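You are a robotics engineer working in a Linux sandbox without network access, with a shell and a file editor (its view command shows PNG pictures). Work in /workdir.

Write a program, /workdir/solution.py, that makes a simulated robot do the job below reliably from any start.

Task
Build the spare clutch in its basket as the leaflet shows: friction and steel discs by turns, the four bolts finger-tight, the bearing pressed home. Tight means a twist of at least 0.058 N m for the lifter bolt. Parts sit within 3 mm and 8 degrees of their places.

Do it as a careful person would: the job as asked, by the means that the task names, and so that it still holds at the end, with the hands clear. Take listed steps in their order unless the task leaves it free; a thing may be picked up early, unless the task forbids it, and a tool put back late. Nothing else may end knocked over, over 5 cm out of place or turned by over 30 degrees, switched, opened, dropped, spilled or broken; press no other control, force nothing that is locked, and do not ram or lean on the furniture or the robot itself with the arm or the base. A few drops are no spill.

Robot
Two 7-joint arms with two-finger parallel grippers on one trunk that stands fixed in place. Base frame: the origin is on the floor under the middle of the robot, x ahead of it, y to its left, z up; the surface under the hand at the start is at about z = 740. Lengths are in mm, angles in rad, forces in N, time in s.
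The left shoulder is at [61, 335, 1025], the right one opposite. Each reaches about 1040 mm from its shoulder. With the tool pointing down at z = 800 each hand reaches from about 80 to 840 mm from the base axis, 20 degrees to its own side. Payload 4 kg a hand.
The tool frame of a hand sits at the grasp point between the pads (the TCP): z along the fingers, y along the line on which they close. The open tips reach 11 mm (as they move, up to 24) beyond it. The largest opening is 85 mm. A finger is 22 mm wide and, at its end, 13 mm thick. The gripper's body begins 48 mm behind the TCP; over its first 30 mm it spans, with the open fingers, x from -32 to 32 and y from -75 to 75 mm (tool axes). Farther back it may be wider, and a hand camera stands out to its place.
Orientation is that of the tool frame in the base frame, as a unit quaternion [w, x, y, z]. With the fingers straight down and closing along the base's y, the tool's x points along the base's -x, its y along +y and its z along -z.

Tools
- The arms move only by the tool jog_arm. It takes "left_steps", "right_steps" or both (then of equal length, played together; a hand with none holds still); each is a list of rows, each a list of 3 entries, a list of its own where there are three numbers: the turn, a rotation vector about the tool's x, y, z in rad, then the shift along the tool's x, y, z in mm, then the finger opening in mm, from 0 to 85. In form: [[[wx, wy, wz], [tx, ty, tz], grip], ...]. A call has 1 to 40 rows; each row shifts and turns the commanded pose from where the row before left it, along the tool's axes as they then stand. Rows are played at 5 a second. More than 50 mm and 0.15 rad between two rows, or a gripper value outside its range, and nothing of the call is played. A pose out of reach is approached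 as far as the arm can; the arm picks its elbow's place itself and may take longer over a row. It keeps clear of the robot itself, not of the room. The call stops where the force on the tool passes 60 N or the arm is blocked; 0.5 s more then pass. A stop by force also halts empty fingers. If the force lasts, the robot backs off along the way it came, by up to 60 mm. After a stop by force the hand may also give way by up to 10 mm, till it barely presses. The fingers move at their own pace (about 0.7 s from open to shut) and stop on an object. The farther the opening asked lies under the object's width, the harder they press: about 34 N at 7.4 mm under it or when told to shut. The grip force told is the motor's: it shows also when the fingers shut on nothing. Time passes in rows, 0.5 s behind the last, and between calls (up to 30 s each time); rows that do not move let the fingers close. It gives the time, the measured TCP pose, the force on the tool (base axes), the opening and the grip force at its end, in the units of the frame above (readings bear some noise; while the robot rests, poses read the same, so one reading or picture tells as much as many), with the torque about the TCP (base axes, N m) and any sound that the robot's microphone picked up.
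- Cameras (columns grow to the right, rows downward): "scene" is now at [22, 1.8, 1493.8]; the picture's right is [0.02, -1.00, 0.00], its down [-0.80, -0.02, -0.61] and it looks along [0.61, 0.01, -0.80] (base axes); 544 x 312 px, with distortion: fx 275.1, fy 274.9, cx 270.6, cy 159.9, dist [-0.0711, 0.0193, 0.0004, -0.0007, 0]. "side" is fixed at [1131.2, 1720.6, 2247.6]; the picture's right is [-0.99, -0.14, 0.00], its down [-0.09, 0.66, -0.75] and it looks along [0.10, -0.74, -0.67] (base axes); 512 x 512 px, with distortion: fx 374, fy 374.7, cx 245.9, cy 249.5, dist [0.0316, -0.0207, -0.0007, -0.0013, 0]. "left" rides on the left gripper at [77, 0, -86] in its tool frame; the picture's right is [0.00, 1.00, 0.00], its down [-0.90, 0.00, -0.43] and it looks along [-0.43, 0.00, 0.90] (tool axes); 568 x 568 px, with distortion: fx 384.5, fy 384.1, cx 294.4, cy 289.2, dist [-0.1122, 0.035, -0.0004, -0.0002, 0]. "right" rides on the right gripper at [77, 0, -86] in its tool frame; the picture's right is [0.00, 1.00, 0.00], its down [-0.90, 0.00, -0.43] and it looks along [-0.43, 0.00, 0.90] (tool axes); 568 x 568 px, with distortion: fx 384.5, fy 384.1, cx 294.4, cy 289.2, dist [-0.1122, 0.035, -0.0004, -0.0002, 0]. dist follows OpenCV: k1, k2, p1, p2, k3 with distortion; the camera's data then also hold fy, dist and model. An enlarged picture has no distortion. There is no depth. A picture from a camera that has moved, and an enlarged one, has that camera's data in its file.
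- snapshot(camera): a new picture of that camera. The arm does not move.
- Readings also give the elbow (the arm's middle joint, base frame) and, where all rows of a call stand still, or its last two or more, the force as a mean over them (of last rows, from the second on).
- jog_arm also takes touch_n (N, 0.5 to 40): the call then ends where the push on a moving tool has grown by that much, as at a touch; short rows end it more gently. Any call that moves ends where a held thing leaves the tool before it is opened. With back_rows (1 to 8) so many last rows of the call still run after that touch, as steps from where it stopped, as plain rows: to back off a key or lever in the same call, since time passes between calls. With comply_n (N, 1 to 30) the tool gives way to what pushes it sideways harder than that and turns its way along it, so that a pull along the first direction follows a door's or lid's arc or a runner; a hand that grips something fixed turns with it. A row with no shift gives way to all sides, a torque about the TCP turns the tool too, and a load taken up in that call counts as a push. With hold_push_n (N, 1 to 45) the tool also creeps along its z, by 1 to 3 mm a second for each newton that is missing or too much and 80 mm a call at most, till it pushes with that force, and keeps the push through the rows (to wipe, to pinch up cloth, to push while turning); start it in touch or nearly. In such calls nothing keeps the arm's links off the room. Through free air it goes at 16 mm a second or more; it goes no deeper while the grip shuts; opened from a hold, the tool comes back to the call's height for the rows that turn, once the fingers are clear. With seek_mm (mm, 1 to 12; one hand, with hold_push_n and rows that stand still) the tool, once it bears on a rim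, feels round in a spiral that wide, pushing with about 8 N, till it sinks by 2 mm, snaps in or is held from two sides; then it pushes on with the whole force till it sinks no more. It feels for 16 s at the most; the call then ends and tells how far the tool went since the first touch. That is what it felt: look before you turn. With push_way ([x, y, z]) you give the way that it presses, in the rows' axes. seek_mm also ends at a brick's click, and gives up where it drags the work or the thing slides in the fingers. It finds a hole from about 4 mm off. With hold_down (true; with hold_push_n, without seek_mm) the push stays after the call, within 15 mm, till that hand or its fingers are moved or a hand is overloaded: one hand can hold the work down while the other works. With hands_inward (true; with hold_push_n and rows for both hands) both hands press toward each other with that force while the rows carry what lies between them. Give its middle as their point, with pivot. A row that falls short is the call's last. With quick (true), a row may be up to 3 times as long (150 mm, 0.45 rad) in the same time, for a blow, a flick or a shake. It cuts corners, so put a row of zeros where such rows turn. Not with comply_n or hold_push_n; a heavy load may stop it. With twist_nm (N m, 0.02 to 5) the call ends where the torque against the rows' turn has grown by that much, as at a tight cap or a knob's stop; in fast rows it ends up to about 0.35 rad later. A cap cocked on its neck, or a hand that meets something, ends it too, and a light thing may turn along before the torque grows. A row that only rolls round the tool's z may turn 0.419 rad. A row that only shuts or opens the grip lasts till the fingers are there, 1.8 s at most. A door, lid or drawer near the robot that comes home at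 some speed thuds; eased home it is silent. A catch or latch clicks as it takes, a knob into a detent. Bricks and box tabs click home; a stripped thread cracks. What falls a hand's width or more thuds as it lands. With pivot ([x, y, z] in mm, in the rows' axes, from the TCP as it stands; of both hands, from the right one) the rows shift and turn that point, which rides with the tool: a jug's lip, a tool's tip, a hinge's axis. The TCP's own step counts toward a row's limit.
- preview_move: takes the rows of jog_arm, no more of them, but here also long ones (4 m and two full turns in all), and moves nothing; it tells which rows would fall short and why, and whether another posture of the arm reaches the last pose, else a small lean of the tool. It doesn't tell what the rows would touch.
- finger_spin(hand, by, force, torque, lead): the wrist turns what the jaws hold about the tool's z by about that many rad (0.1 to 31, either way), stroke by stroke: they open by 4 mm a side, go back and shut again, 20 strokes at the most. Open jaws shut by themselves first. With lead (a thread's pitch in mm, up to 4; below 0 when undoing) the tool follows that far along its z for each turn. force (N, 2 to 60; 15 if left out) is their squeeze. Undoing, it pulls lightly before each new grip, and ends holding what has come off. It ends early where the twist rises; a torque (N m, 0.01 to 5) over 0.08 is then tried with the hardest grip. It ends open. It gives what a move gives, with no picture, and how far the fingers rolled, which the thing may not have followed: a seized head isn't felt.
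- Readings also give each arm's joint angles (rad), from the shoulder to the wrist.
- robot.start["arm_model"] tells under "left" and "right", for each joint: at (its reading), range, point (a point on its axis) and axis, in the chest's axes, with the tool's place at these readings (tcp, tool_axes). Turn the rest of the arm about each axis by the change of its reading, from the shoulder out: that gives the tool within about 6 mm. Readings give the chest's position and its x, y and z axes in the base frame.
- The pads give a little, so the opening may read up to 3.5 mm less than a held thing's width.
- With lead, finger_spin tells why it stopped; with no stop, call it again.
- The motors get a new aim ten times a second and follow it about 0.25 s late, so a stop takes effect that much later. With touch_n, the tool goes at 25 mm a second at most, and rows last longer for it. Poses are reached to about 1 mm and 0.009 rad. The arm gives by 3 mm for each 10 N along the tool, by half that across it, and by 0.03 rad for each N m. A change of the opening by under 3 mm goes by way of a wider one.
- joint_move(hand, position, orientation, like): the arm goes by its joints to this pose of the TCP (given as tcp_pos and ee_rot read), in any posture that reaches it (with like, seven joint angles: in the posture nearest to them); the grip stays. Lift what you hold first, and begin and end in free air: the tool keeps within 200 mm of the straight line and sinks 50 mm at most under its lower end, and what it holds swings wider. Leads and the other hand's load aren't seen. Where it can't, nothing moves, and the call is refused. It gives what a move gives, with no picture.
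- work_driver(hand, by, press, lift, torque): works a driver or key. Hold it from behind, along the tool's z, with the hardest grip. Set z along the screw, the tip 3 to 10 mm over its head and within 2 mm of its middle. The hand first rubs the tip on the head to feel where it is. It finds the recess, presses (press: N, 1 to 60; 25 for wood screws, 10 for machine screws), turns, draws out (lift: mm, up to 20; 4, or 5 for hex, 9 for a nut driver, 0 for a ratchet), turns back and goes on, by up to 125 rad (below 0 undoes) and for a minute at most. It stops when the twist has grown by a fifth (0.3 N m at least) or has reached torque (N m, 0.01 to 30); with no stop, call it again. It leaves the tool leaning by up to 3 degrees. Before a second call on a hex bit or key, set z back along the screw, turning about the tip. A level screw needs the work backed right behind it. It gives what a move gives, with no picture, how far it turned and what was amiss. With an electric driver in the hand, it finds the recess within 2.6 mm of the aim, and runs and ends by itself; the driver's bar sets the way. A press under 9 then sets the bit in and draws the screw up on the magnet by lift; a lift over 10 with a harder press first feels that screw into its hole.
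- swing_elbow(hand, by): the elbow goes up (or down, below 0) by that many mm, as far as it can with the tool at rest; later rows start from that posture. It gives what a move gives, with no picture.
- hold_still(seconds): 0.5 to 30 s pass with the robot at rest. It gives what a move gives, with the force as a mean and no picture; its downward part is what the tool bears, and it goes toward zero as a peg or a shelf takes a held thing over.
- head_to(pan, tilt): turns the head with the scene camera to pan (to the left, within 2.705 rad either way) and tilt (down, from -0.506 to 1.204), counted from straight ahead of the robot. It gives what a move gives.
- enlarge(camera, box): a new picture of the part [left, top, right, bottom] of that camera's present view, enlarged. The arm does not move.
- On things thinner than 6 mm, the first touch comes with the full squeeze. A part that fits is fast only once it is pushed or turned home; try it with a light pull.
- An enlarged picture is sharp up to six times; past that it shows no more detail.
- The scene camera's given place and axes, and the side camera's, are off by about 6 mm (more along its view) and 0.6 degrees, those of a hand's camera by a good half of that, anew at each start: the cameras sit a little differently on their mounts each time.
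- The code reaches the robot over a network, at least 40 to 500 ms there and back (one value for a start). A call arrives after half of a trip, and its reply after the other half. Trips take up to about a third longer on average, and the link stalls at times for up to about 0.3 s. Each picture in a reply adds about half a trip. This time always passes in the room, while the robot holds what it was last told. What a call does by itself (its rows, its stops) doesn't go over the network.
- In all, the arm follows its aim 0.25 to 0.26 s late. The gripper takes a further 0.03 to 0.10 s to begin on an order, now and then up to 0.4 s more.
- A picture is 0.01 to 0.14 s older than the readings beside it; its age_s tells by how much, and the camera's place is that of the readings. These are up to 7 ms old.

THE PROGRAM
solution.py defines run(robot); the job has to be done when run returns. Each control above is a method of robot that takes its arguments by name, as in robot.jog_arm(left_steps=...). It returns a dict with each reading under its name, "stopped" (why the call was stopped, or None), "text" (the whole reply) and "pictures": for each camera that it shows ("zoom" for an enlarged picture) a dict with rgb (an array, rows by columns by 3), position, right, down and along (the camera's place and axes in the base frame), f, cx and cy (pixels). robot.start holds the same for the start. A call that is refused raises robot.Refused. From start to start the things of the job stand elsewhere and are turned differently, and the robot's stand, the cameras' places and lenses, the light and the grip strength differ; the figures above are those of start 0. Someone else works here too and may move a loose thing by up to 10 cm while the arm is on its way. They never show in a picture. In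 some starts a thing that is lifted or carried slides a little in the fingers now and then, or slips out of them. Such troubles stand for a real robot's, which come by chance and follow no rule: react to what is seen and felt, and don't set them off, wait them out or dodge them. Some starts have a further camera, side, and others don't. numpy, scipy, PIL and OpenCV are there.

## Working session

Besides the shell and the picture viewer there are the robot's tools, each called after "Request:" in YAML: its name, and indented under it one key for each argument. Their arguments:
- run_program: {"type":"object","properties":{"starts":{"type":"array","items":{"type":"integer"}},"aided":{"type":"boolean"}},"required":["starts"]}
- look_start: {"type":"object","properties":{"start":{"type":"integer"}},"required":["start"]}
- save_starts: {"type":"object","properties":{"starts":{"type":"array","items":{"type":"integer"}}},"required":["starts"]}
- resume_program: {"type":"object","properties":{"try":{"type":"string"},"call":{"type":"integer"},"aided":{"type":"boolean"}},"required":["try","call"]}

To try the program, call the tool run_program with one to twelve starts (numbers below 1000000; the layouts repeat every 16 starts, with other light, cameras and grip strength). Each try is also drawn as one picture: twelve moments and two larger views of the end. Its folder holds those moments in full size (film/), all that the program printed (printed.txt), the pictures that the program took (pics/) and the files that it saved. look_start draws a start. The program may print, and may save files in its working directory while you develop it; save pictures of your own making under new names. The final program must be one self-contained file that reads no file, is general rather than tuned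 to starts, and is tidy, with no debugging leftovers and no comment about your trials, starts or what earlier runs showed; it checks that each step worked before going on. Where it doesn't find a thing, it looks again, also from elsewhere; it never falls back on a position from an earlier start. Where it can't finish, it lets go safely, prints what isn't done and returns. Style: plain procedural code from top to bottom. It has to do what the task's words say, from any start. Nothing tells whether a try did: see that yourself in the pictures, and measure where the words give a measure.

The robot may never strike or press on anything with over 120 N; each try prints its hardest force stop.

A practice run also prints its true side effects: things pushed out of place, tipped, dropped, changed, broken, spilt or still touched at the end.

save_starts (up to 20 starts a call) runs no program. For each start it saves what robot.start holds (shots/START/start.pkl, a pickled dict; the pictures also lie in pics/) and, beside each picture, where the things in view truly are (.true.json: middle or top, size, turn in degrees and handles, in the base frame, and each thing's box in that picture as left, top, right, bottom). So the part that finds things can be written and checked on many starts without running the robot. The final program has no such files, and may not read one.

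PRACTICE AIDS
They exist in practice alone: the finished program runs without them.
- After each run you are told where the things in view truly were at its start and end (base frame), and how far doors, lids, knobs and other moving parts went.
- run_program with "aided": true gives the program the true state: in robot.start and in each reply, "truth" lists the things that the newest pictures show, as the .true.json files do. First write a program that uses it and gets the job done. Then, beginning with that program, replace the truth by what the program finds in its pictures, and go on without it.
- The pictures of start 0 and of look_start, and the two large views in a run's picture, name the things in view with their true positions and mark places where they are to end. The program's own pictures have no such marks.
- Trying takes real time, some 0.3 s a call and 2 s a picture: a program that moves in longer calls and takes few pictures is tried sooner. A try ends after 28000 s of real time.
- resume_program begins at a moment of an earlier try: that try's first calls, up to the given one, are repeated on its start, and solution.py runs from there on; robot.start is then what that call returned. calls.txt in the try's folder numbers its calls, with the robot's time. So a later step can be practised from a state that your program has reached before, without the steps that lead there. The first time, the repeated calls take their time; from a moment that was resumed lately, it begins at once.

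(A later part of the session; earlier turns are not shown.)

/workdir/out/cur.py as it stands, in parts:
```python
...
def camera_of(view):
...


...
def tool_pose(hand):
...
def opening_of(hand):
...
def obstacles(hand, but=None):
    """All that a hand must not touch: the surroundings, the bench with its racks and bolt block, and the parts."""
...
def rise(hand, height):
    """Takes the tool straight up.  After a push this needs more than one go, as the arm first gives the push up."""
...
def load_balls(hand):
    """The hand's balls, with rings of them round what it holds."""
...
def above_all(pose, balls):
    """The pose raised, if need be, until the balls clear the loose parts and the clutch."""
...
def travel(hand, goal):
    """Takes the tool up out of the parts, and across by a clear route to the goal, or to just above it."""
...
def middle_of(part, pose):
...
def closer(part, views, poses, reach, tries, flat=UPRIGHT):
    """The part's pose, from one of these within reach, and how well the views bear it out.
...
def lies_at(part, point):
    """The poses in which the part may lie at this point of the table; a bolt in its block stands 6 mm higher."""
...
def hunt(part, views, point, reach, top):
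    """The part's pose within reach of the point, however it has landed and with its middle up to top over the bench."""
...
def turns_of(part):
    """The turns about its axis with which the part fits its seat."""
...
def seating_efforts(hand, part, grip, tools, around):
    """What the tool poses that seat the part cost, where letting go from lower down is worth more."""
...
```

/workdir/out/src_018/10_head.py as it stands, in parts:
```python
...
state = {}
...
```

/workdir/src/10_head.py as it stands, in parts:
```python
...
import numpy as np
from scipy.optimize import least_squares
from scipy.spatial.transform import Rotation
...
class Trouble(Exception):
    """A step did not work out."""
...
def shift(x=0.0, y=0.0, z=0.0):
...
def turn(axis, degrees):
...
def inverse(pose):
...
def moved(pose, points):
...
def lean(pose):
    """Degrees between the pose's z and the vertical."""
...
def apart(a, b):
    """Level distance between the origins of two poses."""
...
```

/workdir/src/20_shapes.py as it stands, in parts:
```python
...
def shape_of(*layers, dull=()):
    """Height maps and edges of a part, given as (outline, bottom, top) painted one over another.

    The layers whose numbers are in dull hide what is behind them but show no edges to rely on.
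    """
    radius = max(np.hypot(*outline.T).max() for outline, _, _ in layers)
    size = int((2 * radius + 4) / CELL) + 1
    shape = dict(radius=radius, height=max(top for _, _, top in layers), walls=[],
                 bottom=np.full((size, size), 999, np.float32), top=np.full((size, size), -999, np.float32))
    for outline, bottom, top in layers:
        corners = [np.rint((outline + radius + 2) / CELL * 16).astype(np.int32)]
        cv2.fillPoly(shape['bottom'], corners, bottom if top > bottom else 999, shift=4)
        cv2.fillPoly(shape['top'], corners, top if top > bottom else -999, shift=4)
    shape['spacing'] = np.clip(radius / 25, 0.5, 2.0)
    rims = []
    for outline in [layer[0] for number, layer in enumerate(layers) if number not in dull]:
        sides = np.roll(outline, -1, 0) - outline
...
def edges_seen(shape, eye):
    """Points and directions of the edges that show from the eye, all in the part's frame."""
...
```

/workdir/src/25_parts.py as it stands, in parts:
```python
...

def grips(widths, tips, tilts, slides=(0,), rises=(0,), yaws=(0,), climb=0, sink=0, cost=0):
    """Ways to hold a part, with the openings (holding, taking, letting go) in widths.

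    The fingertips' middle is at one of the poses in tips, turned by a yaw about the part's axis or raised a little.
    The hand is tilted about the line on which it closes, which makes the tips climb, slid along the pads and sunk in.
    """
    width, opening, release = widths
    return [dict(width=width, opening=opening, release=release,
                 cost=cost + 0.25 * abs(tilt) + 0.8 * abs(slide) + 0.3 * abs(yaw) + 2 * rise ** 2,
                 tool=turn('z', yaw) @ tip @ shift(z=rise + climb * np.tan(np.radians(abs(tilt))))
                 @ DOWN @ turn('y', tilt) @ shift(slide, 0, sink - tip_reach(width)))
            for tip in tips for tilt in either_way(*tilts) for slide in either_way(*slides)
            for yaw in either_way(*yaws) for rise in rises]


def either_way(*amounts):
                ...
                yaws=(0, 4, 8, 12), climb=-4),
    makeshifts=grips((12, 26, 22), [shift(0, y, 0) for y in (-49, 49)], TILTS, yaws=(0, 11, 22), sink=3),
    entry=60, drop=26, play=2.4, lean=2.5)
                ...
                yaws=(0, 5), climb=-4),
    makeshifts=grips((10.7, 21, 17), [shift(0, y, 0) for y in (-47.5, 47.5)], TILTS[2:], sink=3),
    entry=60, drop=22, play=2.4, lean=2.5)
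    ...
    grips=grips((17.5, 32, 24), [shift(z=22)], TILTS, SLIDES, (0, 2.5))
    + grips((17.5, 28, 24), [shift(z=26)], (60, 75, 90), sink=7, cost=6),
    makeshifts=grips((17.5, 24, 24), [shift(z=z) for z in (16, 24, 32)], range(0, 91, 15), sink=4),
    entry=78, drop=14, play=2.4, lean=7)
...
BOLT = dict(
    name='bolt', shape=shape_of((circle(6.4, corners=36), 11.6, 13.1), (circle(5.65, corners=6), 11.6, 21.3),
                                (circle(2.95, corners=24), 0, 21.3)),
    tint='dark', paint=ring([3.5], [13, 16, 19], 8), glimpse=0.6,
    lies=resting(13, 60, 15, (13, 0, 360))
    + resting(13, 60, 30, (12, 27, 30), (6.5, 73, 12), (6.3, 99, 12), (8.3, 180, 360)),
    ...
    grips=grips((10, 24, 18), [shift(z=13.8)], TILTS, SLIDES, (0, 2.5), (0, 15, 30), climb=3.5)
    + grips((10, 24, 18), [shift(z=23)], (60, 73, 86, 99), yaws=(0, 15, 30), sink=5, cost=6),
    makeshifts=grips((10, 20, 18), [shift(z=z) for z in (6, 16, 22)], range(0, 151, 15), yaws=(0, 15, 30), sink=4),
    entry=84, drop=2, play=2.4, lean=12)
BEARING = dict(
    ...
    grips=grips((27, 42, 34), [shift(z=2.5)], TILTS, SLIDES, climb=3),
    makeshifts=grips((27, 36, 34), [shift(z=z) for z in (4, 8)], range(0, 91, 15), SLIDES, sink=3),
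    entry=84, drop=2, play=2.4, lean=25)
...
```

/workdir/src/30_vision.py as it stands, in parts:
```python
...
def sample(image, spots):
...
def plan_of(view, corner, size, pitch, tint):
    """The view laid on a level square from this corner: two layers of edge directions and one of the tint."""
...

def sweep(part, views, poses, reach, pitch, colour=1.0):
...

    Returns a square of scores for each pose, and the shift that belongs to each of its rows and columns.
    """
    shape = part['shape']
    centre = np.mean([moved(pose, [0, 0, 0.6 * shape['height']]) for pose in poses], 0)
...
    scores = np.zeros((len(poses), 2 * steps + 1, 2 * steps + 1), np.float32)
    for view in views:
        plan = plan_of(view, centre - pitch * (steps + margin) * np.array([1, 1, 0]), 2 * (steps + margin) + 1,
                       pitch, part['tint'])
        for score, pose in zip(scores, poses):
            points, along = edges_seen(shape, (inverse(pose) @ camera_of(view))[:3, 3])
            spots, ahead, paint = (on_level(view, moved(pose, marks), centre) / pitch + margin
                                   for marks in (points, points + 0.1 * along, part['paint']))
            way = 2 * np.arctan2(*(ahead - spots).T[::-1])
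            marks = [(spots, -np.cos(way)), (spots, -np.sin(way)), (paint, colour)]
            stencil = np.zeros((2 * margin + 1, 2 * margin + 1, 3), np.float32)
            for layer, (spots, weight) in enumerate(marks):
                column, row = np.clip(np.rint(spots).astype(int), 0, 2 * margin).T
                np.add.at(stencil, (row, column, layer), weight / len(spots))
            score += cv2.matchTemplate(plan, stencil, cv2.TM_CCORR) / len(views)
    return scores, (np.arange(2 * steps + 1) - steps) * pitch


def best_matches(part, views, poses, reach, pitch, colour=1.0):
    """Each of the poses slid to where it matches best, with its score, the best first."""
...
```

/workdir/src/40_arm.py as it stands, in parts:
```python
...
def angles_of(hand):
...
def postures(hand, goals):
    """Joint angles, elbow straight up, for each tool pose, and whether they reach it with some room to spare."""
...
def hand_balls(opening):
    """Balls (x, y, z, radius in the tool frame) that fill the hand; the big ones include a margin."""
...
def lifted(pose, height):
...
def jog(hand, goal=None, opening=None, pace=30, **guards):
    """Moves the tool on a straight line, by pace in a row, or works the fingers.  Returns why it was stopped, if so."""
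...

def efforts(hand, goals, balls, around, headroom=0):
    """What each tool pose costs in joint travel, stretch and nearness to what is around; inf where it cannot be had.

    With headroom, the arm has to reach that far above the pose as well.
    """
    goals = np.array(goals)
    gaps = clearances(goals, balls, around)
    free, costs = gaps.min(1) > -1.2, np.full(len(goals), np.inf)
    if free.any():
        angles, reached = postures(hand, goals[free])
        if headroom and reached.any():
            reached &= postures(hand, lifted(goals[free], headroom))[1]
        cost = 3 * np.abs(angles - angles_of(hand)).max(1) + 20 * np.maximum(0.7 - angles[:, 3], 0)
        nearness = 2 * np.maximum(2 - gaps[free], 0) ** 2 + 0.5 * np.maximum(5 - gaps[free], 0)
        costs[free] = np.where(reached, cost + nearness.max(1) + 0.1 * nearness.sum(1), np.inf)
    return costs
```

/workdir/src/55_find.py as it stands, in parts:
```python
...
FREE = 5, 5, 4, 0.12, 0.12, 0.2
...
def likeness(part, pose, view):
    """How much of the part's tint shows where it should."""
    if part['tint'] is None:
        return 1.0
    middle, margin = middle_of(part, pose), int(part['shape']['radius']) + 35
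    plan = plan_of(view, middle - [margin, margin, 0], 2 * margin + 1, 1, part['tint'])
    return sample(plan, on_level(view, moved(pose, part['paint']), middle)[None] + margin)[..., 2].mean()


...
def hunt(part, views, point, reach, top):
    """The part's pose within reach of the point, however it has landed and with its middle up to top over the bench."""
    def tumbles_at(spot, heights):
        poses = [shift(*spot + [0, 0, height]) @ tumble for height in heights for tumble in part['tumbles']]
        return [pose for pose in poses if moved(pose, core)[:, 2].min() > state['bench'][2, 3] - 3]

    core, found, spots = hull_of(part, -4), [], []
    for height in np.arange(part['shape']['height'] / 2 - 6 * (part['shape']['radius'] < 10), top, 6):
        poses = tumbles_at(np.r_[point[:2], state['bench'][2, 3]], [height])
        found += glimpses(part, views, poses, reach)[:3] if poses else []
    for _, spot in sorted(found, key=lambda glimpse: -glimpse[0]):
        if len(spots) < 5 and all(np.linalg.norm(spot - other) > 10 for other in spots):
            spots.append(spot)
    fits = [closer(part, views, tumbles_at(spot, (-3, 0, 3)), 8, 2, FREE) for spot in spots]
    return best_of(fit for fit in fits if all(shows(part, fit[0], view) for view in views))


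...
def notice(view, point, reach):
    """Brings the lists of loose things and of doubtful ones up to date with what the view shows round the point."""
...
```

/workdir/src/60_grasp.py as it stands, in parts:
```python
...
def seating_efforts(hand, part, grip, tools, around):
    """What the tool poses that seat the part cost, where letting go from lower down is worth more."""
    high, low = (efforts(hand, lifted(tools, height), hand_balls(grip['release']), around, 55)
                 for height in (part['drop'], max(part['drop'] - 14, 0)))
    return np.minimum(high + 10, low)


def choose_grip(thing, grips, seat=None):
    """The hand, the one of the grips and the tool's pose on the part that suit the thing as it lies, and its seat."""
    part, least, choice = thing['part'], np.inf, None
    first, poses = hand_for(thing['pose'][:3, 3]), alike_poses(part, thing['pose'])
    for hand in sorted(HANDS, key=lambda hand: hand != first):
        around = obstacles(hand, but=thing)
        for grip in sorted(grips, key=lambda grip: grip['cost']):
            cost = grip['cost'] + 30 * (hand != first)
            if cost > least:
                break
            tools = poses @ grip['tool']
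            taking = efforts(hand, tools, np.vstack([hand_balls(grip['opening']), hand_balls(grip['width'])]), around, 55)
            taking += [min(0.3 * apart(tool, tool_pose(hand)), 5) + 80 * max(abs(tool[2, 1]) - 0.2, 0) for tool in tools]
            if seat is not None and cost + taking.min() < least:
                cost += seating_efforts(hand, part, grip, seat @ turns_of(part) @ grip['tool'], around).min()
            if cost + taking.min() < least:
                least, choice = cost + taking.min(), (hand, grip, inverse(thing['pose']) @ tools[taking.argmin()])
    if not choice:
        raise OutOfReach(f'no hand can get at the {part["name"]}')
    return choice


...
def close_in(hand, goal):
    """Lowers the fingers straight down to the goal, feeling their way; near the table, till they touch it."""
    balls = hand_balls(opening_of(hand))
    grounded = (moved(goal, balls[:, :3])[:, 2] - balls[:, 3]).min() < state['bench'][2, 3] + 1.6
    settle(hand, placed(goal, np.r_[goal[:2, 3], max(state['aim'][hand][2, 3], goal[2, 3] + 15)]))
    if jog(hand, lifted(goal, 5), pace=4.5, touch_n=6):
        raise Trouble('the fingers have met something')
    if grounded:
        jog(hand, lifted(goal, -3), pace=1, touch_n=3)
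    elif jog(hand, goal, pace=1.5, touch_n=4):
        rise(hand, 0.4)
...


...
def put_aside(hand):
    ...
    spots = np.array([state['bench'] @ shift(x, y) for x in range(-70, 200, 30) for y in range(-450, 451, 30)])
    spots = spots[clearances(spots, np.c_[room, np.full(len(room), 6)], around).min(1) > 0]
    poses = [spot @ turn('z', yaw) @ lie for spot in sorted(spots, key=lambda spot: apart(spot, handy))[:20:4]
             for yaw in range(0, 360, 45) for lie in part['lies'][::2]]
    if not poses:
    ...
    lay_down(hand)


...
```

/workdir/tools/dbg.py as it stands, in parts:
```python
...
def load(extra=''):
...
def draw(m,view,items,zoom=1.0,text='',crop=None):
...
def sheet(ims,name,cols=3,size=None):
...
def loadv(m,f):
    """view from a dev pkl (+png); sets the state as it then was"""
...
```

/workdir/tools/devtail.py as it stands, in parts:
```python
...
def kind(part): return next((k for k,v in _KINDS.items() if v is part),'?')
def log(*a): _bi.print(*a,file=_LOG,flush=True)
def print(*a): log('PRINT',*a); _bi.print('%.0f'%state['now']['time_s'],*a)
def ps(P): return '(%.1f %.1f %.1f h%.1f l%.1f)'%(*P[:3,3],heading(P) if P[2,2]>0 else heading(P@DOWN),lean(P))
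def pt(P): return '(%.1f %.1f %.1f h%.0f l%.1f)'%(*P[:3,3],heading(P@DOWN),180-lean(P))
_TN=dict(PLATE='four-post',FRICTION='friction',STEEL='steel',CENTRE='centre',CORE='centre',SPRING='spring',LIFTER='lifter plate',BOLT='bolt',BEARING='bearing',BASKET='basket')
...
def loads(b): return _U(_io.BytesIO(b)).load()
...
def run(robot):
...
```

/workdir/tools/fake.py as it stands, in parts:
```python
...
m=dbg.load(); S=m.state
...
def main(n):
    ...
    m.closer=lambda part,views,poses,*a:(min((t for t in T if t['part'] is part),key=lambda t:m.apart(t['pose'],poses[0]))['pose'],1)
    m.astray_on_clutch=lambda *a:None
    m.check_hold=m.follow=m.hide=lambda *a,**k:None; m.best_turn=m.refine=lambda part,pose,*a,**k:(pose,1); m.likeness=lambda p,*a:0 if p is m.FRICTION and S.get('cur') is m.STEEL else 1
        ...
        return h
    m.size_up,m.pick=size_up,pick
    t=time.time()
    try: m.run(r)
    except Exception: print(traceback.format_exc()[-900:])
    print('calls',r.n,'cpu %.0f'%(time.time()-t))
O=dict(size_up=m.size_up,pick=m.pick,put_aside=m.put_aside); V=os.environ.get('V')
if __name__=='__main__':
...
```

```bash
cd /workdir; sed -i "s/m.astray_on_clutch=lambda \*a:None/m.astray_on_clutch=lambda *a:None; m.shows=lambda *a:True/" tools/fake.py
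cat > tools/droptail.py <<'E'

# ================= drop harness, development only
_RNG=[None]; _DROP=[0]
def _dropping(part):
    if _RNG[0] is None:
        seed=int(abs(state['robot'].start['left_tcp_pos'][0]*1000+state['robot'].start['right_tcp_pos'][1]*10)); _RNG[0]=np.random.default_rng(seed); _RNG.append(seed%3); log('SUBSET',_RNG[1])
    early=kind(part) in('PLATE','FRICTION','STEEL','CENTRE')
    return not early or _RNG[1]>0 and _RNG[0].random()<0.8
_install=install
def install(part,base,offset):
    _DROP[0]=_dropping(part); t0=state['now']['time_s']
    try: r=_install(part,base,offset)
    except Trouble as e:
        log('RESULT',kind(part),'FAILED',e)
        if kind(part) not in('SPRING','BOLT'): raise
        return dict(part=part,pose=base['pose']@offset)
    log('RESULT',kind(part),'ok %.0f s'%(state['now']['time_s']-t0)); return r
_set_down=set_down
def set_down(hand,base,offset):
    if not _DROP[0]: return _set_down(hand,base,offset)
    _DROP[0]=0; R=_RNG[0]; held=state['held'][hand]; part=held['part']; offsets=offset@turns_of(part)
    tools=base['pose']@offsets@inverse(held['in hand']); goal=tools[seating_efforts(hand,part,held['grip'],tools,obstacles(hand)).argmin()]
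    top=above_all(goal,load_balls(hand)); here=state['aim'][hand]; way=here[:3,3]-top[:3,3]; way[2]=0; u=R.random()
    if u<0.12: mode='pick'; rise(hand,R.uniform(25,65))
    elif u<0.27: mode='mid'; travel(hand,shift(*way*R.uniform(0.3,0.7))@top)
    elif u<0.72: d=R.uniform(3,70); mode='near%.0f'%d; travel(hand,shift(*way/np.linalg.norm(way)*d)@top)
    else: mode='hover'; travel(hand,goal)
    jog(hand,opening=opening_of(hand)+10); jog(hand,opening=0)
    log('DROP',kind(part),mode,pt(tool_pose(hand))); raise Trouble('dropped by the harness')
_astray=astray_on_clutch
def astray_on_clutch(part):
    keep=[]; _h=globals()['hunt']
    def spy(p,views,*a): keep.append(views); return _h(p,views,*a)
    globals()['hunt']=spy
    try: r=_astray(part)
    finally: globals()['hunt']=_h
    c=[t for t in TRUTH.get('last') or [] if _TN[kind(part)] in t['name'] and np.hypot(*(np.array(t['centre'][:2])-state['bench'][:2,3]))<100]
    for b in state['built']:
        if b['part'] is part and c: c.remove(min(c,key=lambda t:np.linalg.norm(middle_of(part,b['pose'])-t['centre'])))
    good=bool(r and c and min(np.linalg.norm(middle_of(part,r['pose'])-t['centre']) for t in c)<6) or not(r or c)
    log('ASTRAY',kind(part),'OK' if good else 'MISS' if not r else 'WRONG',[v['n'] for v in keep[0]],ps(r['pose']) if r else None,[(np.round(t['centre']-state['bench'][:3,3]).tolist(),t['tilt']) for t in c])
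    if good or not c: return r if good else None
    t=c[0]; ws=[w for w in part['tumbles'] if min(abs(lean(w)-t['tilt']),abs(lean(w)-180+t['tilt']))<12]
    if not ws: return None
    pose,s=closer(part,keep[0],[shift(*t['centre'])@shift(z=z)@w for w in ws for z in (-2,2)],3,2,FREE)
    return dict(part=part,pose=pose,views=keep[0]) if np.linalg.norm(middle_of(part,pose)-t['centre'])<6 else None
def tighten(*a): return 0
def true_up(*a): pass
def press_home(*a): pass
E
export OMP_NUM_THREADS=1; (F=1 timeout 570 python tools/fake.py 13 8 > out/a0.txt 2>&1 & F=1 timeout 570 python tools/fake.py 10 6 > out/a1.txt 2>&1; wait); cat out/a0.txt out/a1.txt | cut -c1-150
```

```text
(no output)
```

```bash
cd /workdir; export OMP_NUM_THREADS=1; (F=1 timeout 400 python -u tools/fake.py 13 > out/a0.txt 2>&1 & F=1 timeout 400 python -u tools/fake.py 10 > out/a1.txt 2>&1; wait); cat out/a0.txt out/a1.txt | cut -c1-150
```

```text
===== 13 17 things
   friction disc [685. 100.] right w15 cost 7.2 part lean 0 tilt 24 tau 24
   spring [ 585. -196.] right w18 cost 12.0 part lean 90 tilt 42 tau 48
   spring [ 515. -220.] right w18 cost 12.0 part lean 90 tilt 42 tau 48
   spring [ 489. -240.] right w18 cost 12.0 part lean 90 tilt 42 tau 48
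   JOG out of reach right [500.5   42.02 855.01]
   spring [ 566. -440.] right w18 cost 17.6 part lean 90 tilt 44 tau 48
   bolt [ 685. -182.] right w10 cost 30.0 part lean 180 tilt 60 tau 120
   put aside bolt [ 565. -178.] lean 99
===== 10 17 things
   spring [246. 106.] right w18 cost 17.6 part lean 90 tilt 44 tau 48
   spring [ 246. -242.] right w18 cost 12.0 part lean 90 tilt 42 tau 48
   spring [ 554. -253.] right w18 cost 12.0 part lean 90 tilt 42 tau 48
   spring [ 272. -366.] right w18 cost 12.0 part lean 90 tilt 42 tau 48
   bolt [ 264. -186.] left w10 cost 17.6 part lean 99 tilt 51 tau 48
Trying again: there is no clear way for the left arm.
   put aside bolt [289. -48.] lean 27
```

```bash
cd /workdir; python - <<'E'
import sys; sys.path.insert(0,'tools'); from ed import *
fn('src/40_arm.py','clearances','''
def gap_to(obstacle, points):
    into, half, inner, outer, top = obstacle
    points = moved(into, points)
    x, y = np.abs(points[..., 0]) - half[0], np.abs(points[..., 1]) - half[1]
    flat = np.hypot(np.maximum(x, 0), np.maximum(y, 0)) + np.minimum(np.maximum(x, y), 0)
    across = np.maximum(flat - outer, inner - flat if inner else -np.inf)
    along = np.maximum(points[..., 2] - top, -points[..., 2])
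    return np.hypot(np.maximum(across, 0), np.maximum(along, 0)) + np.minimum(np.maximum(across, along), 0)


def clearances(tools, balls, obstacles):
    """For each tool pose, the gap (up to 15) between the balls that ride with it and each obstacle."""
    centres = balls[:, :3] @ tools[:, :3, :3].transpose(0, 2, 1) + tools[:, None, :3, 3]
    middles = centres.mean(0)
    reaches = np.linalg.norm(centres - middles, axis=2).max(0) + balls[:, 3]
    gaps = np.full((len(tools), len(obstacles)), 15.0)
    for number, obstacle in enumerate(obstacles):
        near = gap_to(obstacle, middles) - reaches < 15
        if near.any():
            gaps[:, number] = (gap_to(obstacle, centres[:, near]) - balls[near, 3]).min(1, initial=15)
    return gaps


def lowest(tools, balls):
    """For each tool pose, the height of the lowest of its balls over the bench."""
    return (tools[..., 2, :3] @ balls[:, :3].T + tools[..., 2, 3:] - balls[:, 3]).min(-1) - state['bench'][2, 3]
''')
fn('src/40_arm.py','efforts','''
def efforts(hand, goals, balls, around, headroom=0):
    """What each tool pose costs in joint travel, stretch and nearness to what is around; inf where it cannot be had.

    With headroom, the arm has to reach that far above the pose as well.
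    """
    goals, costs = np.array(goals), np.full(len(goals), np.inf)
    left = np.flatnonzero(lowest(goals, balls) > -1.2)
    if len(left):
        gaps = clearances(goals[left], balls, around)
        left, gaps = left[gaps.min(1) > -1.2], gaps[gaps.min(1) > -1.2]
    if len(left):
        angles, reached = postures(hand, [goals[left], lifted(goals[left], headroom)][:1 + (headroom > 0)])
        angles, reached = angles[:len(left)], reached.reshape(-1, len(left)).all(0)
        cost = 3 * np.abs(angles - angles_of(hand)).max(1) + 20 * np.maximum(0.7 - angles[:, 3], 0)
        nearness = 2 * np.maximum(2 - gaps, 0) ** 2 + 0.5 * np.maximum(5 - gaps, 0)
        costs[left] = np.where(reached, cost + nearness.max(1) + 0.1 * nearness.sum(1), np.inf)
    return costs
''')
sub('src/60_grasp.py',("""    balls = hand_balls(opening_of(hand))
    grounded = (moved(goal, balls[:, :3])[:, 2] - balls[:, 3]).min() < state['bench'][2, 3] + 1.6
""",""),("    if grounded:\n","    if lowest(goal, hand_balls(opening_of(hand))) < 1.6:\n"),
("""    high, low = (efforts(hand, lifted(tools, height), hand_balls(grip['release']), around, 55)
                 for height in (part['drop'], max(part['drop'] - 14, 0)))
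    return np.minimum(high + 10, low)
""","""    tools = np.vstack([lifted(tools, part['drop']), lifted(tools, max(part['drop'] - 14, 0))])
    high, low = efforts(hand, tools, hand_balls(grip['release']), around, 55).reshape(2, -1)
    return np.minimum(high + 10, low)
"""),
("""            taking = efforts(hand, tools, np.vstack([hand_balls(grip['opening']), hand_balls(grip['width'])]), around, 55)
            taking += [min(0.3 * apart(tool, tool_pose(hand)), 5) + 80 * max(abs(tool[2, 1]) - 0.2, 0) for tool in tools]
            if seat is not None and cost + taking.min() < least:
""","""            tools = tools[np.abs(tools[:, 2, 1]) < 0.6]
            if not len(tools):
                continue
            taking = efforts(hand, tools, np.vstack([hand_balls(grip['opening']), hand_balls(grip['width'])]), around, 55)
            taking += np.minimum(0.3 * np.hypot(*(tools - tool_pose(hand))[:, :2, 3].T), 5)
            taking += 80 * np.maximum(np.abs(tools[:, 2, 1]) - 0.2, 0)
            if seat is not None and cost + taking.min() < least:
"""))
sub('tools/fake.py',("    m.size_up,m.pick=size_up,pick\n","""    m.size_up,m.pick=size_up,pick
    def set_down(h,*a):
        O['set_down'](h,*a)
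        if 180-m.lean(m.tool_pose(h))>30: print('      set with',dbg.ps(m,m.tool_pose(h)),'z',m.tool_pose(h)[:3,2].round(1),'q',m.angles_of(h).round(1),'cpu %.0f'%(time.time()-t))
    m.set_down=set_down
"""),("put_aside=m.put_aside)","put_aside=m.put_aside,set_down=m.set_down)"))
E
export OMP_NUM_THREADS=1; (F=1 timeout 400 python -u tools/fake.py 13 > out/a0.txt 2>&1 & F=1 timeout 400 python -u tools/fake.py 10 > out/a1.txt 2>&1; wait); cat out/a0.txt out/a1.txt | cut -c1-150
```

```text
===== 13 17 things
   friction disc [685. 100.] right w15 cost 7.2 part lean 0 tilt 24 tau 24
   spring [ 585. -196.] right w18 cost 12.0 part lean 90 tilt 42 tau 48
      set with (545.2 73.7 823.0 h60.0 l48.0) z [ 0.4  0.6 -0.7] q [ 0.5  0.8  0.   1.9 -2.3  0.5 -0.4] cpu 90
   spring [ 515. -220.] right w18 cost 12.0 part lean 90 tilt 42 tau 48
      set with (498.7 93.7 823.0 h-15.0 l48.0) z [ 0.7 -0.2 -0.7] q [1.1 0.9 0.  1.6 1.2 0.9 0.9] cpu 95
   spring [ 489. -240.] right w18 cost 12.0 part lean 90 tilt 42 tau 48
      set with (500.5 42.0 823.0 h-150.0 l48.0) z [ 0.6  0.4 -0.7] q [ 0.8  0.7  0.   2.2 -0.4 -0.6  0.1] cpu 98
   JOG out of reach right [500.5   42.02 855.01]
   spring [ 566. -440.] right w18 cost 17.6 part lean 90 tilt 44 tau 48
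      set with (554.1 31.3 822.1 h90.0 l48.0) z [ 0.   0.7 -0.7] q [ 0.3  0.9  0.   1.6 -1.3  0.9 -0.8] cpu 101
   bolt [ 685. -182.] right w10 cost 30.0 part lean 180 tilt 60 tau 120
   put aside bolt [ 565. -178.] lean 99
   bolt [ 565. -178.] right w10 cost 14.8 part lean 99 tilt 51 tau 48
      set with (564.2 71.6 847.8 h120.0 l48.0) z [-0.4  0.6 -0.7] q [ 0.3  1.1  0.   1.  -0.8  1.4 -1.1] cpu 110
   bolt [ 616. -227.] right w10 cost 33.8 part lean 180 tilt 45 tau 135
   put aside bolt [ 558. -158.] lean 99
   bolt [ 558. -158.] right w10 cost 14.8 part lean 99 tilt 51 tau 48
      set with (496.4 94.3 845.0 h-15.0 l48.0) z [ 0.7 -0.2 -0.7] q [1.2 0.9 0.  1.6 1.1 0.9 0.9] cpu 119
   bolt [ 457. -360.] right w10 cost 33.8 part lean 180 tilt 45 tau 135
   put aside bolt [ 465. -200.] lean 180
   bolt [ 465. -200.] right w10 cost 30.0 part lean 180 tilt 60 tau 120
   put aside bolt [ 551. -182.] lean 99
   bolt [ 551. -182.] right w10 cost 27.5 part lean 99 tilt 13 tau 86
      set with (523.9 37.1 838.7 h-60.0 l86.0) z [-0.5  0.9 -0.1] q [ 0.2  1.4  0.   1.  -1.2  1.8  2.4] cpu 134
   bolt [ 529. -402.] right w10 cost 22.5 part lean 99 tilt 9 tau 90
   put aside bolt [ 501. -219.] lean 73
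   bolt [ 501. -219.] right w10 cost 9.0 part lean 73 tilt 37 tau 36
      set with (557.7 37.3 849.7 h-75.0 l36.0) z [-0.2  0.6 -0.8] q [ 0.3  0.9  0.   1.3 -0.8  1.   1.9] cpu 148
   bearing [ 865. -260.] right w27 cost 14.6 part lean 0 tilt 36 tau 36
      set with (526.8 70.0 848.8 h0.0 l36.0) z [ 0.6  0.  -0.8] q [0.9 0.7 0.  1.7 1.  0.6 1.3] cpu 167
The clutch is built.
calls 505 cpu 168
===== 10 17 things
   spring [246. 106.] right w18 cost 17.6 part lean 90 tilt 44 tau 48
      set with (373.7 89.1 822.1 h0.0 l48.0) z [-0.7  0.  -0.7] q [ 0.7  1.3  0.   0.7 -0.5  1.8  2.5] cpu 74
   spring [ 246. -242.] right w18 cost 12.0 part lean 90 tilt 42 tau 48
      set with (300.5 98.0 823.0 h150.0 l48.0) z [ 0.6 -0.4 -0.7] q [ 1.5  0.9  0.   1.5  0.8  1.3 -2.5] cpu 77
   spring [ 554. -253.] right w18 cost 12.0 part lean 90 tilt 42 tau 48
      set with (298.1 50.9 823.0 h0.0 l48.0) z [ 0.7  0.  -0.7] q [1.5 0.8 0.  2.1 1.3 0.9 0.4] cpu 81
   spring [ 272. -366.] right w18 cost 12.0 part lean 90 tilt 42 tau 48
      set with (369.5 42.0 823.0 h-30.0 l48.0) z [-0.6  0.4 -0.7] q [ 0.5  1.   0.   1.4 -0.7  1.4  2.5] cpu 84
   bolt [ 264. -186.] left w10 cost 17.6 part lean 99 tilt 51 tau 48
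Trying again: there is no clear way for the left arm.
   put aside bolt [289. -48.] lean 27
   bolt [ 363. -231.] right w10 cost 28.8 part lean 73 tilt 14 tau 73
      set with (319.9 36.0 841.6 h105.0 l73.0) z [-0.2  0.9 -0.3] q [ 0.2  1.   0.   2.2 -1.6  1.3  0. ] cpu 113
The clutch is built.
calls 438 cpu 136
```

```bash
cd /workdir; python - <<'E'
import sys; sys.path.insert(0,'tools'); from ed import *
sub('src/25_parts.py',
("climb=0, sink=0, cost=0):","climb=0, sinks=(0,), cost=0):"),
("0.3 * abs(yaw) + 2 * rise ** 2,","0.3 * abs(yaw) + 2 * rise ** 2 - sink,"),
("for yaw in either_way(*yaws) for rise in rises]","for yaw in either_way(*yaws) for rise in rises for sink in sinks]"),
("(0, 11, 22), sink=3)","(0, 11, 22), sinks=(1, 4))"),("TILTS[2:], sink=3)","TILTS[2:], sinks=(1, 4))"),
("(60, 75, 90), sink=7, cost=6)","(60, 75, 90), sinks=(4, 7), cost=12)"),
("range(0, 91, 15), sink=4),","range(0, 91, 15), sinks=(3, 6)),"),
("[shift(z=23)], (60, 73, 86, 99), yaws=(0, 15, 30), sink=5, cost=6)","[shift(z=25.7)], (73, 90), yaws=(0, 15, 30), sinks=(3, 5, 7), cost=-20)"),
("""    makeshifts=grips((10, 20, 18), [shift(z=z) for z in (6, 16, 22)], range(0, 151, 15), yaws=(0, 15, 30), sink=4),
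""","""    makeshifts=grips((10, 20, 18), [shift(z=z) for z in (6, 16, 24)], range(0, 151, 15), yaws=(0, 20), sinks=(3,)),
"""),
("SLIDES, sink=3),","SLIDES, sinks=(3,)),"))
sub('src/60_grasp.py',("spot @ turn('z', yaw) @ lie for spot","spot @ lie @ turn('z', yaw) for spot"),("for yaw in range(0, 360, 45) for lie","for yaw in range(0, 360, 30) for lie"))
sub('tools/droptail.py',("log('SUBSET',_RNG[1])","log('SUBSET',_RNG[1],seed//3%2)\n    if _RNG[1:] and len(_RNG)==2:\n        _RNG.append(0)\n        if _RNG[0].random()<0.35:\n            log('SLANT GRIPS')\n            for g in BOLT['grips']:\n                if lean(g['tool'])<120: g['cost']+=30"))
E
cat > out/t3.py <<'E'
import sys,time; sys.path.insert(0,'tools'); import dbg,pickle,collections,numpy as np,cv2
m=dbg.load(); ims=[]
def go(part,run,ns,reach,top,pt=None):
    vs=[dbg.V(m,run,n) for n in ns]; t=time.time()
    p,s=m.hunt(part,vs,m.moved(m.state['bench'],[0,0,50]) if pt is None else np.array(pt),reach,top)
    print(run,ns,None if p is None else (m.middle_of(part,p).round(1),round(m.lean(p)),round(s,2)),'%.0f s'%(time.time()-t))
    if p is not None: ims.extend(dbg.draw(m,v,[(part['shape'],p)],1.5,'',300) for v in vs)
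if sys.argv[1]=='0':
    go(m.STEEL,'018_start14',(32,33),80,95)
    go(m.BOLT,'018_start8',(92,125),15,25,(640,-5,750))
    go(m.BOLT,'018_start4',(88,129),15,25,(514,-452,750))
    dbg.sheet(ims,'a',6)
else:
    L=pickle.load(open('out/lying.pkl','rb')); g=collections.defaultdict(list)
    for r,n,c,t,d,by in L:
        if d<300: g[r,tuple(np.round(c).astype(int)),round(t)].append(n)
    for (r,c,t),ns in g.items():
        vs=[dbg.V(m,r,n) for n in ns]; S=[(m.camera_of(v)[:3,3]-c)/np.linalg.norm(m.camera_of(v)[:3,3]-c) for v in vs]
        prs=[(i,j) for i in range(len(vs)) for j in range(i) if 0.25<np.linalg.norm(S[i]-S[j])<0.9][::3][:4]; o=''
        for i,j in prs:
            p,s=m.closer(m.BOLT,[vs[i],vs[j]],m.lies_at(m.BOLT,np.add(c,[3,-2,0])),14,3); o+=' | %s l%.0f %.2f'%((m.middle_of(m.BOLT,p)-c).round(0),m.lean(p),s)
        print(r[9:],t,o)
E
export OMP_NUM_THREADS=1; python out/t3.py 0 > out/a0.txt 2>&1 & python out/t3.py 1 > out/a1.txt 2>&1; wait; cat out/a0.txt out/a1.txt
```

```text
018_start14 (32, 33) (array([540.5,  62.2, 793.7]), 31, np.float64(0.53)) 107 s
018_start8 (92, 125) (array([638. ,  -2.6, 752.6]), 59, np.float64(0.24)) 53 s
018_start4 (88, 129) (array([ 510.5, -454.4,  746. ]), 100, np.float64(0.54)) 27 s
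3 72  | [ 1.  1. -1.] l76 0.56 | [ 0.  1. -1.] l74 0.61 | [ 1.  0. -1.] l72 0.62 | [ 0.  1. -2.] l73 0.70
4 98  | [-2.  1. -1.] l97 0.55 | [-1.  1. -1.] l101 0.56 | [-2.  0.  0.] l98 0.54
6 28  | [ 1. -0. -1.] l28 0.73
6 98  | [ 2. -1. -2.] l99 0.65 | [ 2. -1. -2.] l99 0.66 | [ 1. -1. -1.] l98 0.67 | [ 2. -1. -1.] l98 0.66
6 180  | [ 1. -0. -1.] l179 0.66 | [ 0. -0. -1.] l178 0.60 | [ 0. -0. -1.] l179 0.59 | [ 1. -0. -1.] l179 0.65
6 180  | [ 0. -0. -1.] l179 0.65 | [-0. -0. -1.] l179 0.63 | [ 0. -0. -2.] l176 0.62 | [ 0. -0. -1.] l179 0.59
8 31  | [-5.  4. -3.] l72 0.21 | [ 0. -1.  0.] l30 0.50 | [ 0. -1. -0.] l29 0.56 | [ 0. -1. -0.] l30 0.57
10 98  | [-2. -1. -1.] l96 0.64 | [-2. -1. -1.] l97 0.65
12 100  | [-1. -1. -1.] l97 0.63 | [-1. -1. -0.] l97 0.63 | [-1. -1. -1.] l97 0.62 | [-0. -0. -1.] l98 0.65
```

```bash
cd /workdir; cat > out/t4.py <<'E'
import sys,time; sys.path.insert(0,'tools'); import dbg,numpy as np,cProfile,pstats
m=dbg.load()
print({p['name']:len(p['tumbles']) for p in m.PARTS})
part=getattr(m,sys.argv[1])
vs=[dbg.V(m,'018_start14',n) for n in (32,33)]
cProfile.run("r=m.hunt(part,vs,m.moved(m.state['bench'],[0,0,50]),80,95)",'out/prof'+sys.argv[1])
s=pstats.Stats('out/prof'+sys.argv[1]); 
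for k,v in sorted(s.stats.items(),key=lambda kv:-kv[1][3])[2:22]: print('%-28s n%6d own %.1f cum %.1f'%(k[2][:28],v[0],v[2],v[3]))
E
export OMP_NUM_THREADS=1; python out/t4.py STEEL > out/a0.txt 2>&1 & python out/t4.py BOLT > out/a1.txt 2>&1; wait; paste out/a0.txt out/a1.txt | cut -c1-150
```

```text
{'clutch centre': 216, 'four-post plate': 136, 'friction disc': 212, 'steel disc': 178, 'lifter plate': 204, 'spring': 103, 'bearing': 103, 'bolt': 11
hunt                         n     1 own 0.0 cum 115.7	hunt                         n     1 own 0.0 cum 124.5
sweep                        n    21 own 3.6 cum 91.8	sweep                        n    21 own 3.2 cum 96.9
closer                       n     5 own 0.0 cum 69.6	closer                       n     5 own 0.0 cum 69.2
best_matches                 n     5 own 0.1 cum 46.6	glimpses                     n    16 own 0.0 cum 55.0
glimpses                     n    16 own 0.0 cum 45.4	<matchTemplate>              n  6842 own 53.4 cum 53.4
<matchTemplate>              n  8582 own 42.5 cum 42.5	best_matches                 n     5 own 0.0 cum 42.0
edges_seen                   n  9926 own 23.2 cum 38.6	edges_seen                   n  8550 own 18.2 cum 36.9
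<built-in method builtins.ma n    53 own 0.0 cum 23.2	fitted                       n   102 own 0.0 cum 27.1
best_of                      n    11 own 0.0 cum 23.2	<built-in method builtins.ma n    53 own 0.0 cum 27.1
fitted                       n    96 own 0.0 cum 22.8	best_of                      n    11 own 0.0 cum 27.1
best_turn                    n    96 own 0.0 cum 22.7	best_turn                    n   102 own 0.0 cum 27.1
<genexpr>                    n   192 own 0.0 cum 22.7	<genexpr>                    n   224 own 0.0 cum 27.0
refine                       n    96 own 0.0 cum 22.7	refine                       n   122 own 0.0 cum 27.0
fit_edges                    n    96 own 0.8 cum 22.7	fit_edges                    n   122 own 1.0 cum 26.9
<genexpr>                    n    96 own 0.0 cum 21.8	<genexpr>                    n   102 own 0.0 cum 21.0
nearest_edges                n  1344 own 1.3 cum 9.0	outline_in                   n  1708 own 0.4 cum 8.1
cells                        n  9926 own 4.0 cum 6.1	nearest_edges                n  1708 own 1.6 cum 7.8
outline_in                   n  1344 own 0.3 cum 5.8	pose_in                      n 17080 own 0.3 cum 7.3
pose_in                      n 13440 own 0.2 cum 5.0	in_camera                    n 17080 own 0.5 cum 6.4
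<built-in method builtins.su n  1344 own 0.1 cum 5.0	cells                        n  8550 own 2.8 cum 4.7
```

```bash
cd /workdir; python - <<'E'
import sys; sys.path.insert(0,'tools'); from ed import *
sub('src/10_head.py',("from scipy.optimize","from scipy import fft\nfrom scipy.optimize"))
sub('src/20_shapes.py',("walls=[],\n","walls=[], sights={},\n"))
open('src/20_shapes.py','a').write('''

def edges_roughly_seen(shape, eye):
    """The edges that show from about that way, worked out once for each way."""
    way = tuple(np.rint(12 * eye / np.linalg.norm(eye)))
    if way not in shape['sights']:
        shape['sights'][way] = edges_seen(shape, 22 * np.array(way))
    return shape['sights'][way]
''')
fn('src/30_vision.py','sweep','''
def sweep(part, views, poses, reach, pitch, colour=1.0):
    """Slides the part level from each of the poses, by up to reach, over the views; colour weighs its tint.

    Returns a square of scores for each pose, and the shift that belongs to each of its rows and columns.
    """
    shape, paint = part['shape'], part['paint']
    centre = np.mean([moved(pose, [0, 0, 0.6 * shape['height']]) for pose in poses], 0)
    steps, margin = int(reach / pitch), int((1.15 * shape['radius'] + 0.8 * shape['height'] + 4) / pitch)
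    size, corner = fft.next_fast_len(2 * (steps + margin) + 1, True), centre - pitch * (steps + margin) * np.r_[1, 1, 0]
    plans = [fft.rfft2(plan_of(view, corner, size, pitch, part['tint']).transpose(2, 0, 1)) for view in views]
    eyes, scores = [camera_of(view)[:3, 3] for view in views], []
    for pose in poses:
        spectrum = 0
        for eye, plan in zip(eyes, plans):
            points, along = edges_roughly_seen(shape, (eye - pose[:3, 3]) @ pose[:3, :3])
            count, marks = len(points), moved(pose, np.vstack([points, paint, points + 0.1 * along]))
            spots = on_level(eye, marks, centre) / pitch + margin
            way = 2 * np.arctan2(*(spots[-count:] - spots[:count]).T[::-1])
            cell = np.clip(np.rint(spots[:-count]).astype(int), 0, 2 * margin) @ [1, size]
            weights = np.r_[-np.cos(way) / count, -np.sin(way) / count, np.full(len(paint), colour / len(paint))]
            stencil = np.bincount(np.r_[cell[:count], cell[:count] + size ** 2, cell[count:] + 2 * size ** 2], weights,
                                  3 * size ** 2).astype(np.float32).reshape(3, size, size)
            spectrum = spectrum + (plan * fft.rfft2(stencil).conj()).sum(0)
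        scores.append(fft.irfft2(spectrum, (size, size))[:2 * steps + 1, :2 * steps + 1] / len(views))
    return np.array(scores), (np.arange(2 * steps + 1) - steps) * pitch
''')
fn('src/30_vision.py','on_level','''
def on_level(eye, points, centre):
    """Where the eye sees the points on the level plane through the centre, counted from there."""
    return (eye + (points - eye) * (centre[2] - eye[2]) / (points[:, 2:] - eye[2]) - centre)[:, :2]
''')
sub('src/55_find.py',("""    return sample(plan, on_level(view, moved(pose, part['paint']), middle)[None] + margin)[..., 2].mean()""",
"""    spots = on_level(camera_of(view)[:3, 3], moved(pose, part['paint']), middle)
    return sample(plan, spots[None] + margin)[..., 2].mean()"""),
("if len(spots) < 5 and","if len(spots) < 4 and"),("tumbles_at(spot, (-3, 0, 3)), 8, 2, FREE)","tumbles_at(spot, (-2, 2)), 8, 2, FREE)"))
E
export OMP_NUM_THREADS=1; python out/t3.py 0 > out/a0.txt 2>&1 & python out/t3.py 1 > out/a1.txt 2>&1; wait; cat out/a0.txt out/a1.txt | cut -c1-130
cat > out/t5.py <<'E'
"""regression of notice on survey views"""
import sys,time,glob; sys.path.insert(0,'tools'); import dbg,numpy as np,collections
m=dbg.load()
NM={'four-post plate':m.PLATE,'friction disc':m.FRICTION,'plain steel disc':m.STEEL,'clutch centre':m.CENTRE,'lifter plate':m.LIFTER,'clutch spring':m.SPRING,'lifter bolt':m.BOLT}
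for run in sys.argv[1:]:
    things=[];hints=[];T={};t0=time.time();k=0
    for f in sorted(glob.glob('runs/%s/v0[0-3]*.pkl'%run)):
        by=dbg.loads(m,f)['by']
        if 'find' in by or 'install' in by: break
        if 'survey' not in by: continue
        v=dbg.loadv(m,f); D=v['d']; m.state.update(things=things,hints=hints); k+=1
        m.notice(v,D['point'],D['radius']/0.82); things,hints=m.state['things'],m.state['hints']
        for t in D['truth']:
            p=m.BEARING if 'bearing' in t['name'] else NM.get(t['name'])
            if p: T[p['name'],tuple(t['centre'])]=t
    def near(th): return min([(np.linalg.norm(m.middle_of(th['part'],th['pose'])-c),c,t['tilt']) for (n,c),t in T.items() if n==th['part']['name']],default=(99,0,0))
    false=[(t['part']['name'],t['pose'][:2,3].round(),round(t['merit'],2)) for t in things if near(t)[0]>9]
    got={near(t)[1] for t in things if near(t)[0]<=9}
    off=[(t['part']['name'],round(near(t)[0]),round(m.lean(t['pose'])),near(t)[2]) for t in things if near(t)[0]<=9 and (near(t)[0]>4.5 or abs(m.lean(t['pose'])-near(t)[2])>10)]
    print(run,len(things),'false',false,'missed',[k for k in T if k[1] not in got],'off',off,'hints',dict(collections.Counter(h['part']['name'] for h in hints)),'%.1f s/view'%((time.time()-t0)/k),flush=True)
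E
python out/t5.py 018_start{1,2,3,4,5,6} > out/a0.txt 2>&1 & python out/t5.py 018_start{8,10,12,13,14,15} > out/a1.txt 2>&1; wait; cat out/a0.txt out/a1.txt | sed 's/np.float64//g'
```

```text
018_start14 (32, 33) (array([540.6,  62.2, 793.8]), 31, np.float64(0.51)) 31 s
018_start8 (92, 125) (array([644.1,  13.1, 758.4]), 111, np.float64(0.26)) 30 s
018_start4 (88, 129) (array([ 510.6, -454.5,  745.8]), 102, np.float64(0.53)) 13 s
3 72  | [ 1.  1. -1.] l76 0.56 | [ 0.  1. -1.] l74 0.61 | [ 1.  0. -1.] l72 0.62 | [ 0.  1. -2.] l73 0.70
4 98  | [-2.  1. -1.] l97 0.56 | [-1.  1. -1.] l101 0.56 | [-2.  0.  0.] l98 0.55
6 28  | [ 1. -0. -1.] l28 0.73
6 98  | [ 2. -1. -2.] l99 0.65 | [ 2. -1. -2.] l99 0.66 | [ 1. -1. -1.] l98 0.67 | [ 2. -1. -1.] l98 0.66
6 180  | [ 1. -0. -1.] l179 0.66 | [ 0. -0. -1.] l178 0.60 | [ 0. -0. -1.] l179 0.59 | [ 1. -0. -1.] l179 0.65
6 180  | [ 0. -0. -1.] l179 0.65 | [-0. -0. -1.] l179 0.63 | [ 0. -0. -2.] l176 0.62 | [ 0. -0. -1.] l179 0.59
8 31  | [ 0. -0.  2.] l23 0.20 | [ 0. -1. -0.] l30 0.51 | [ 0. -1. -0.] l29 0.56 | [ 0. -1. -0.] l30 0.57
10 98  | [-2. -1. -1.] l96 0.64 | [-2. -1. -1.] l97 0.65
12 100  | [-1. -1. -1.] l97 0.63 | [-1. -1. -0.] l97 0.63 | [-1. -1. -1.] l97 0.62 | [-0. -0. -1.] l98 0.65
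018_start1 17 false [('bearing', array([ 931., -258.]), (1.12))] missed [] off [] hints {'bolt': 3} 5.8 s/view
018_start2 16 false [('bearing', array([ 608., -314.]), (1.16))] missed [('bolt', (319.0, -176.0, 751.0))] off [] hints {'bolt': 3} 4.2 s/view
018_start3 17 false [('bearing', array([ 656., -299.]), (1.12))] missed [] off [] hints {'bolt': 3} 4.6 s/view
018_start4 17 false [('bearing', array([ 710., -337.]), (1.15))] missed [] off [] hints {'bolt': 3} 4.6 s/view
018_start5 17 false [('bearing', array([ 734., -187.]), (1.09))] missed [] off [] hints {'bolt': 1} 3.8 s/view
018_start6 17 false [('bearing', array([ 937., -366.]), (1.14)), ('bolt', array([ 685., -330.]), (0.76))] missed [('bolt', (705.0, -326.0, 750.0))] off [] hints {'bolt': 1} 2.9 s/view
018_start8 17 false [('bearing', array([ 767., -263.]), (0.99))] missed [] off [] hints {} 5.0 s/view
018_start10 17 false [] missed [] off [] hints {'bolt': 3} 4.7 s/view
018_start12 17 false [('bearing', array([ 714., -335.]), (1.08))] missed [] off [] hints {'bolt': 2} 3.3 s/view
018_start13 17 false [('bearing', array([ 680., -410.]), (1.08))] missed [] off [] hints {} 4.5 s/view
018_start14 17 false [('steel disc', array([522., 375.]), (1.13)), ('bearing', array([ 792., -281.]), (1.1))] missed [('steel disc', (523.0, 375.0, 752.0))] off [] hints {'bolt': 3} 4.8 s/view
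018_start15 16 false [('bearing', array([ 606., -176.]), (1.07))] missed [('bolt', (550.0, -334.0, 756.0))] off [] hints {'bolt': 7} 3.8 s/view
```

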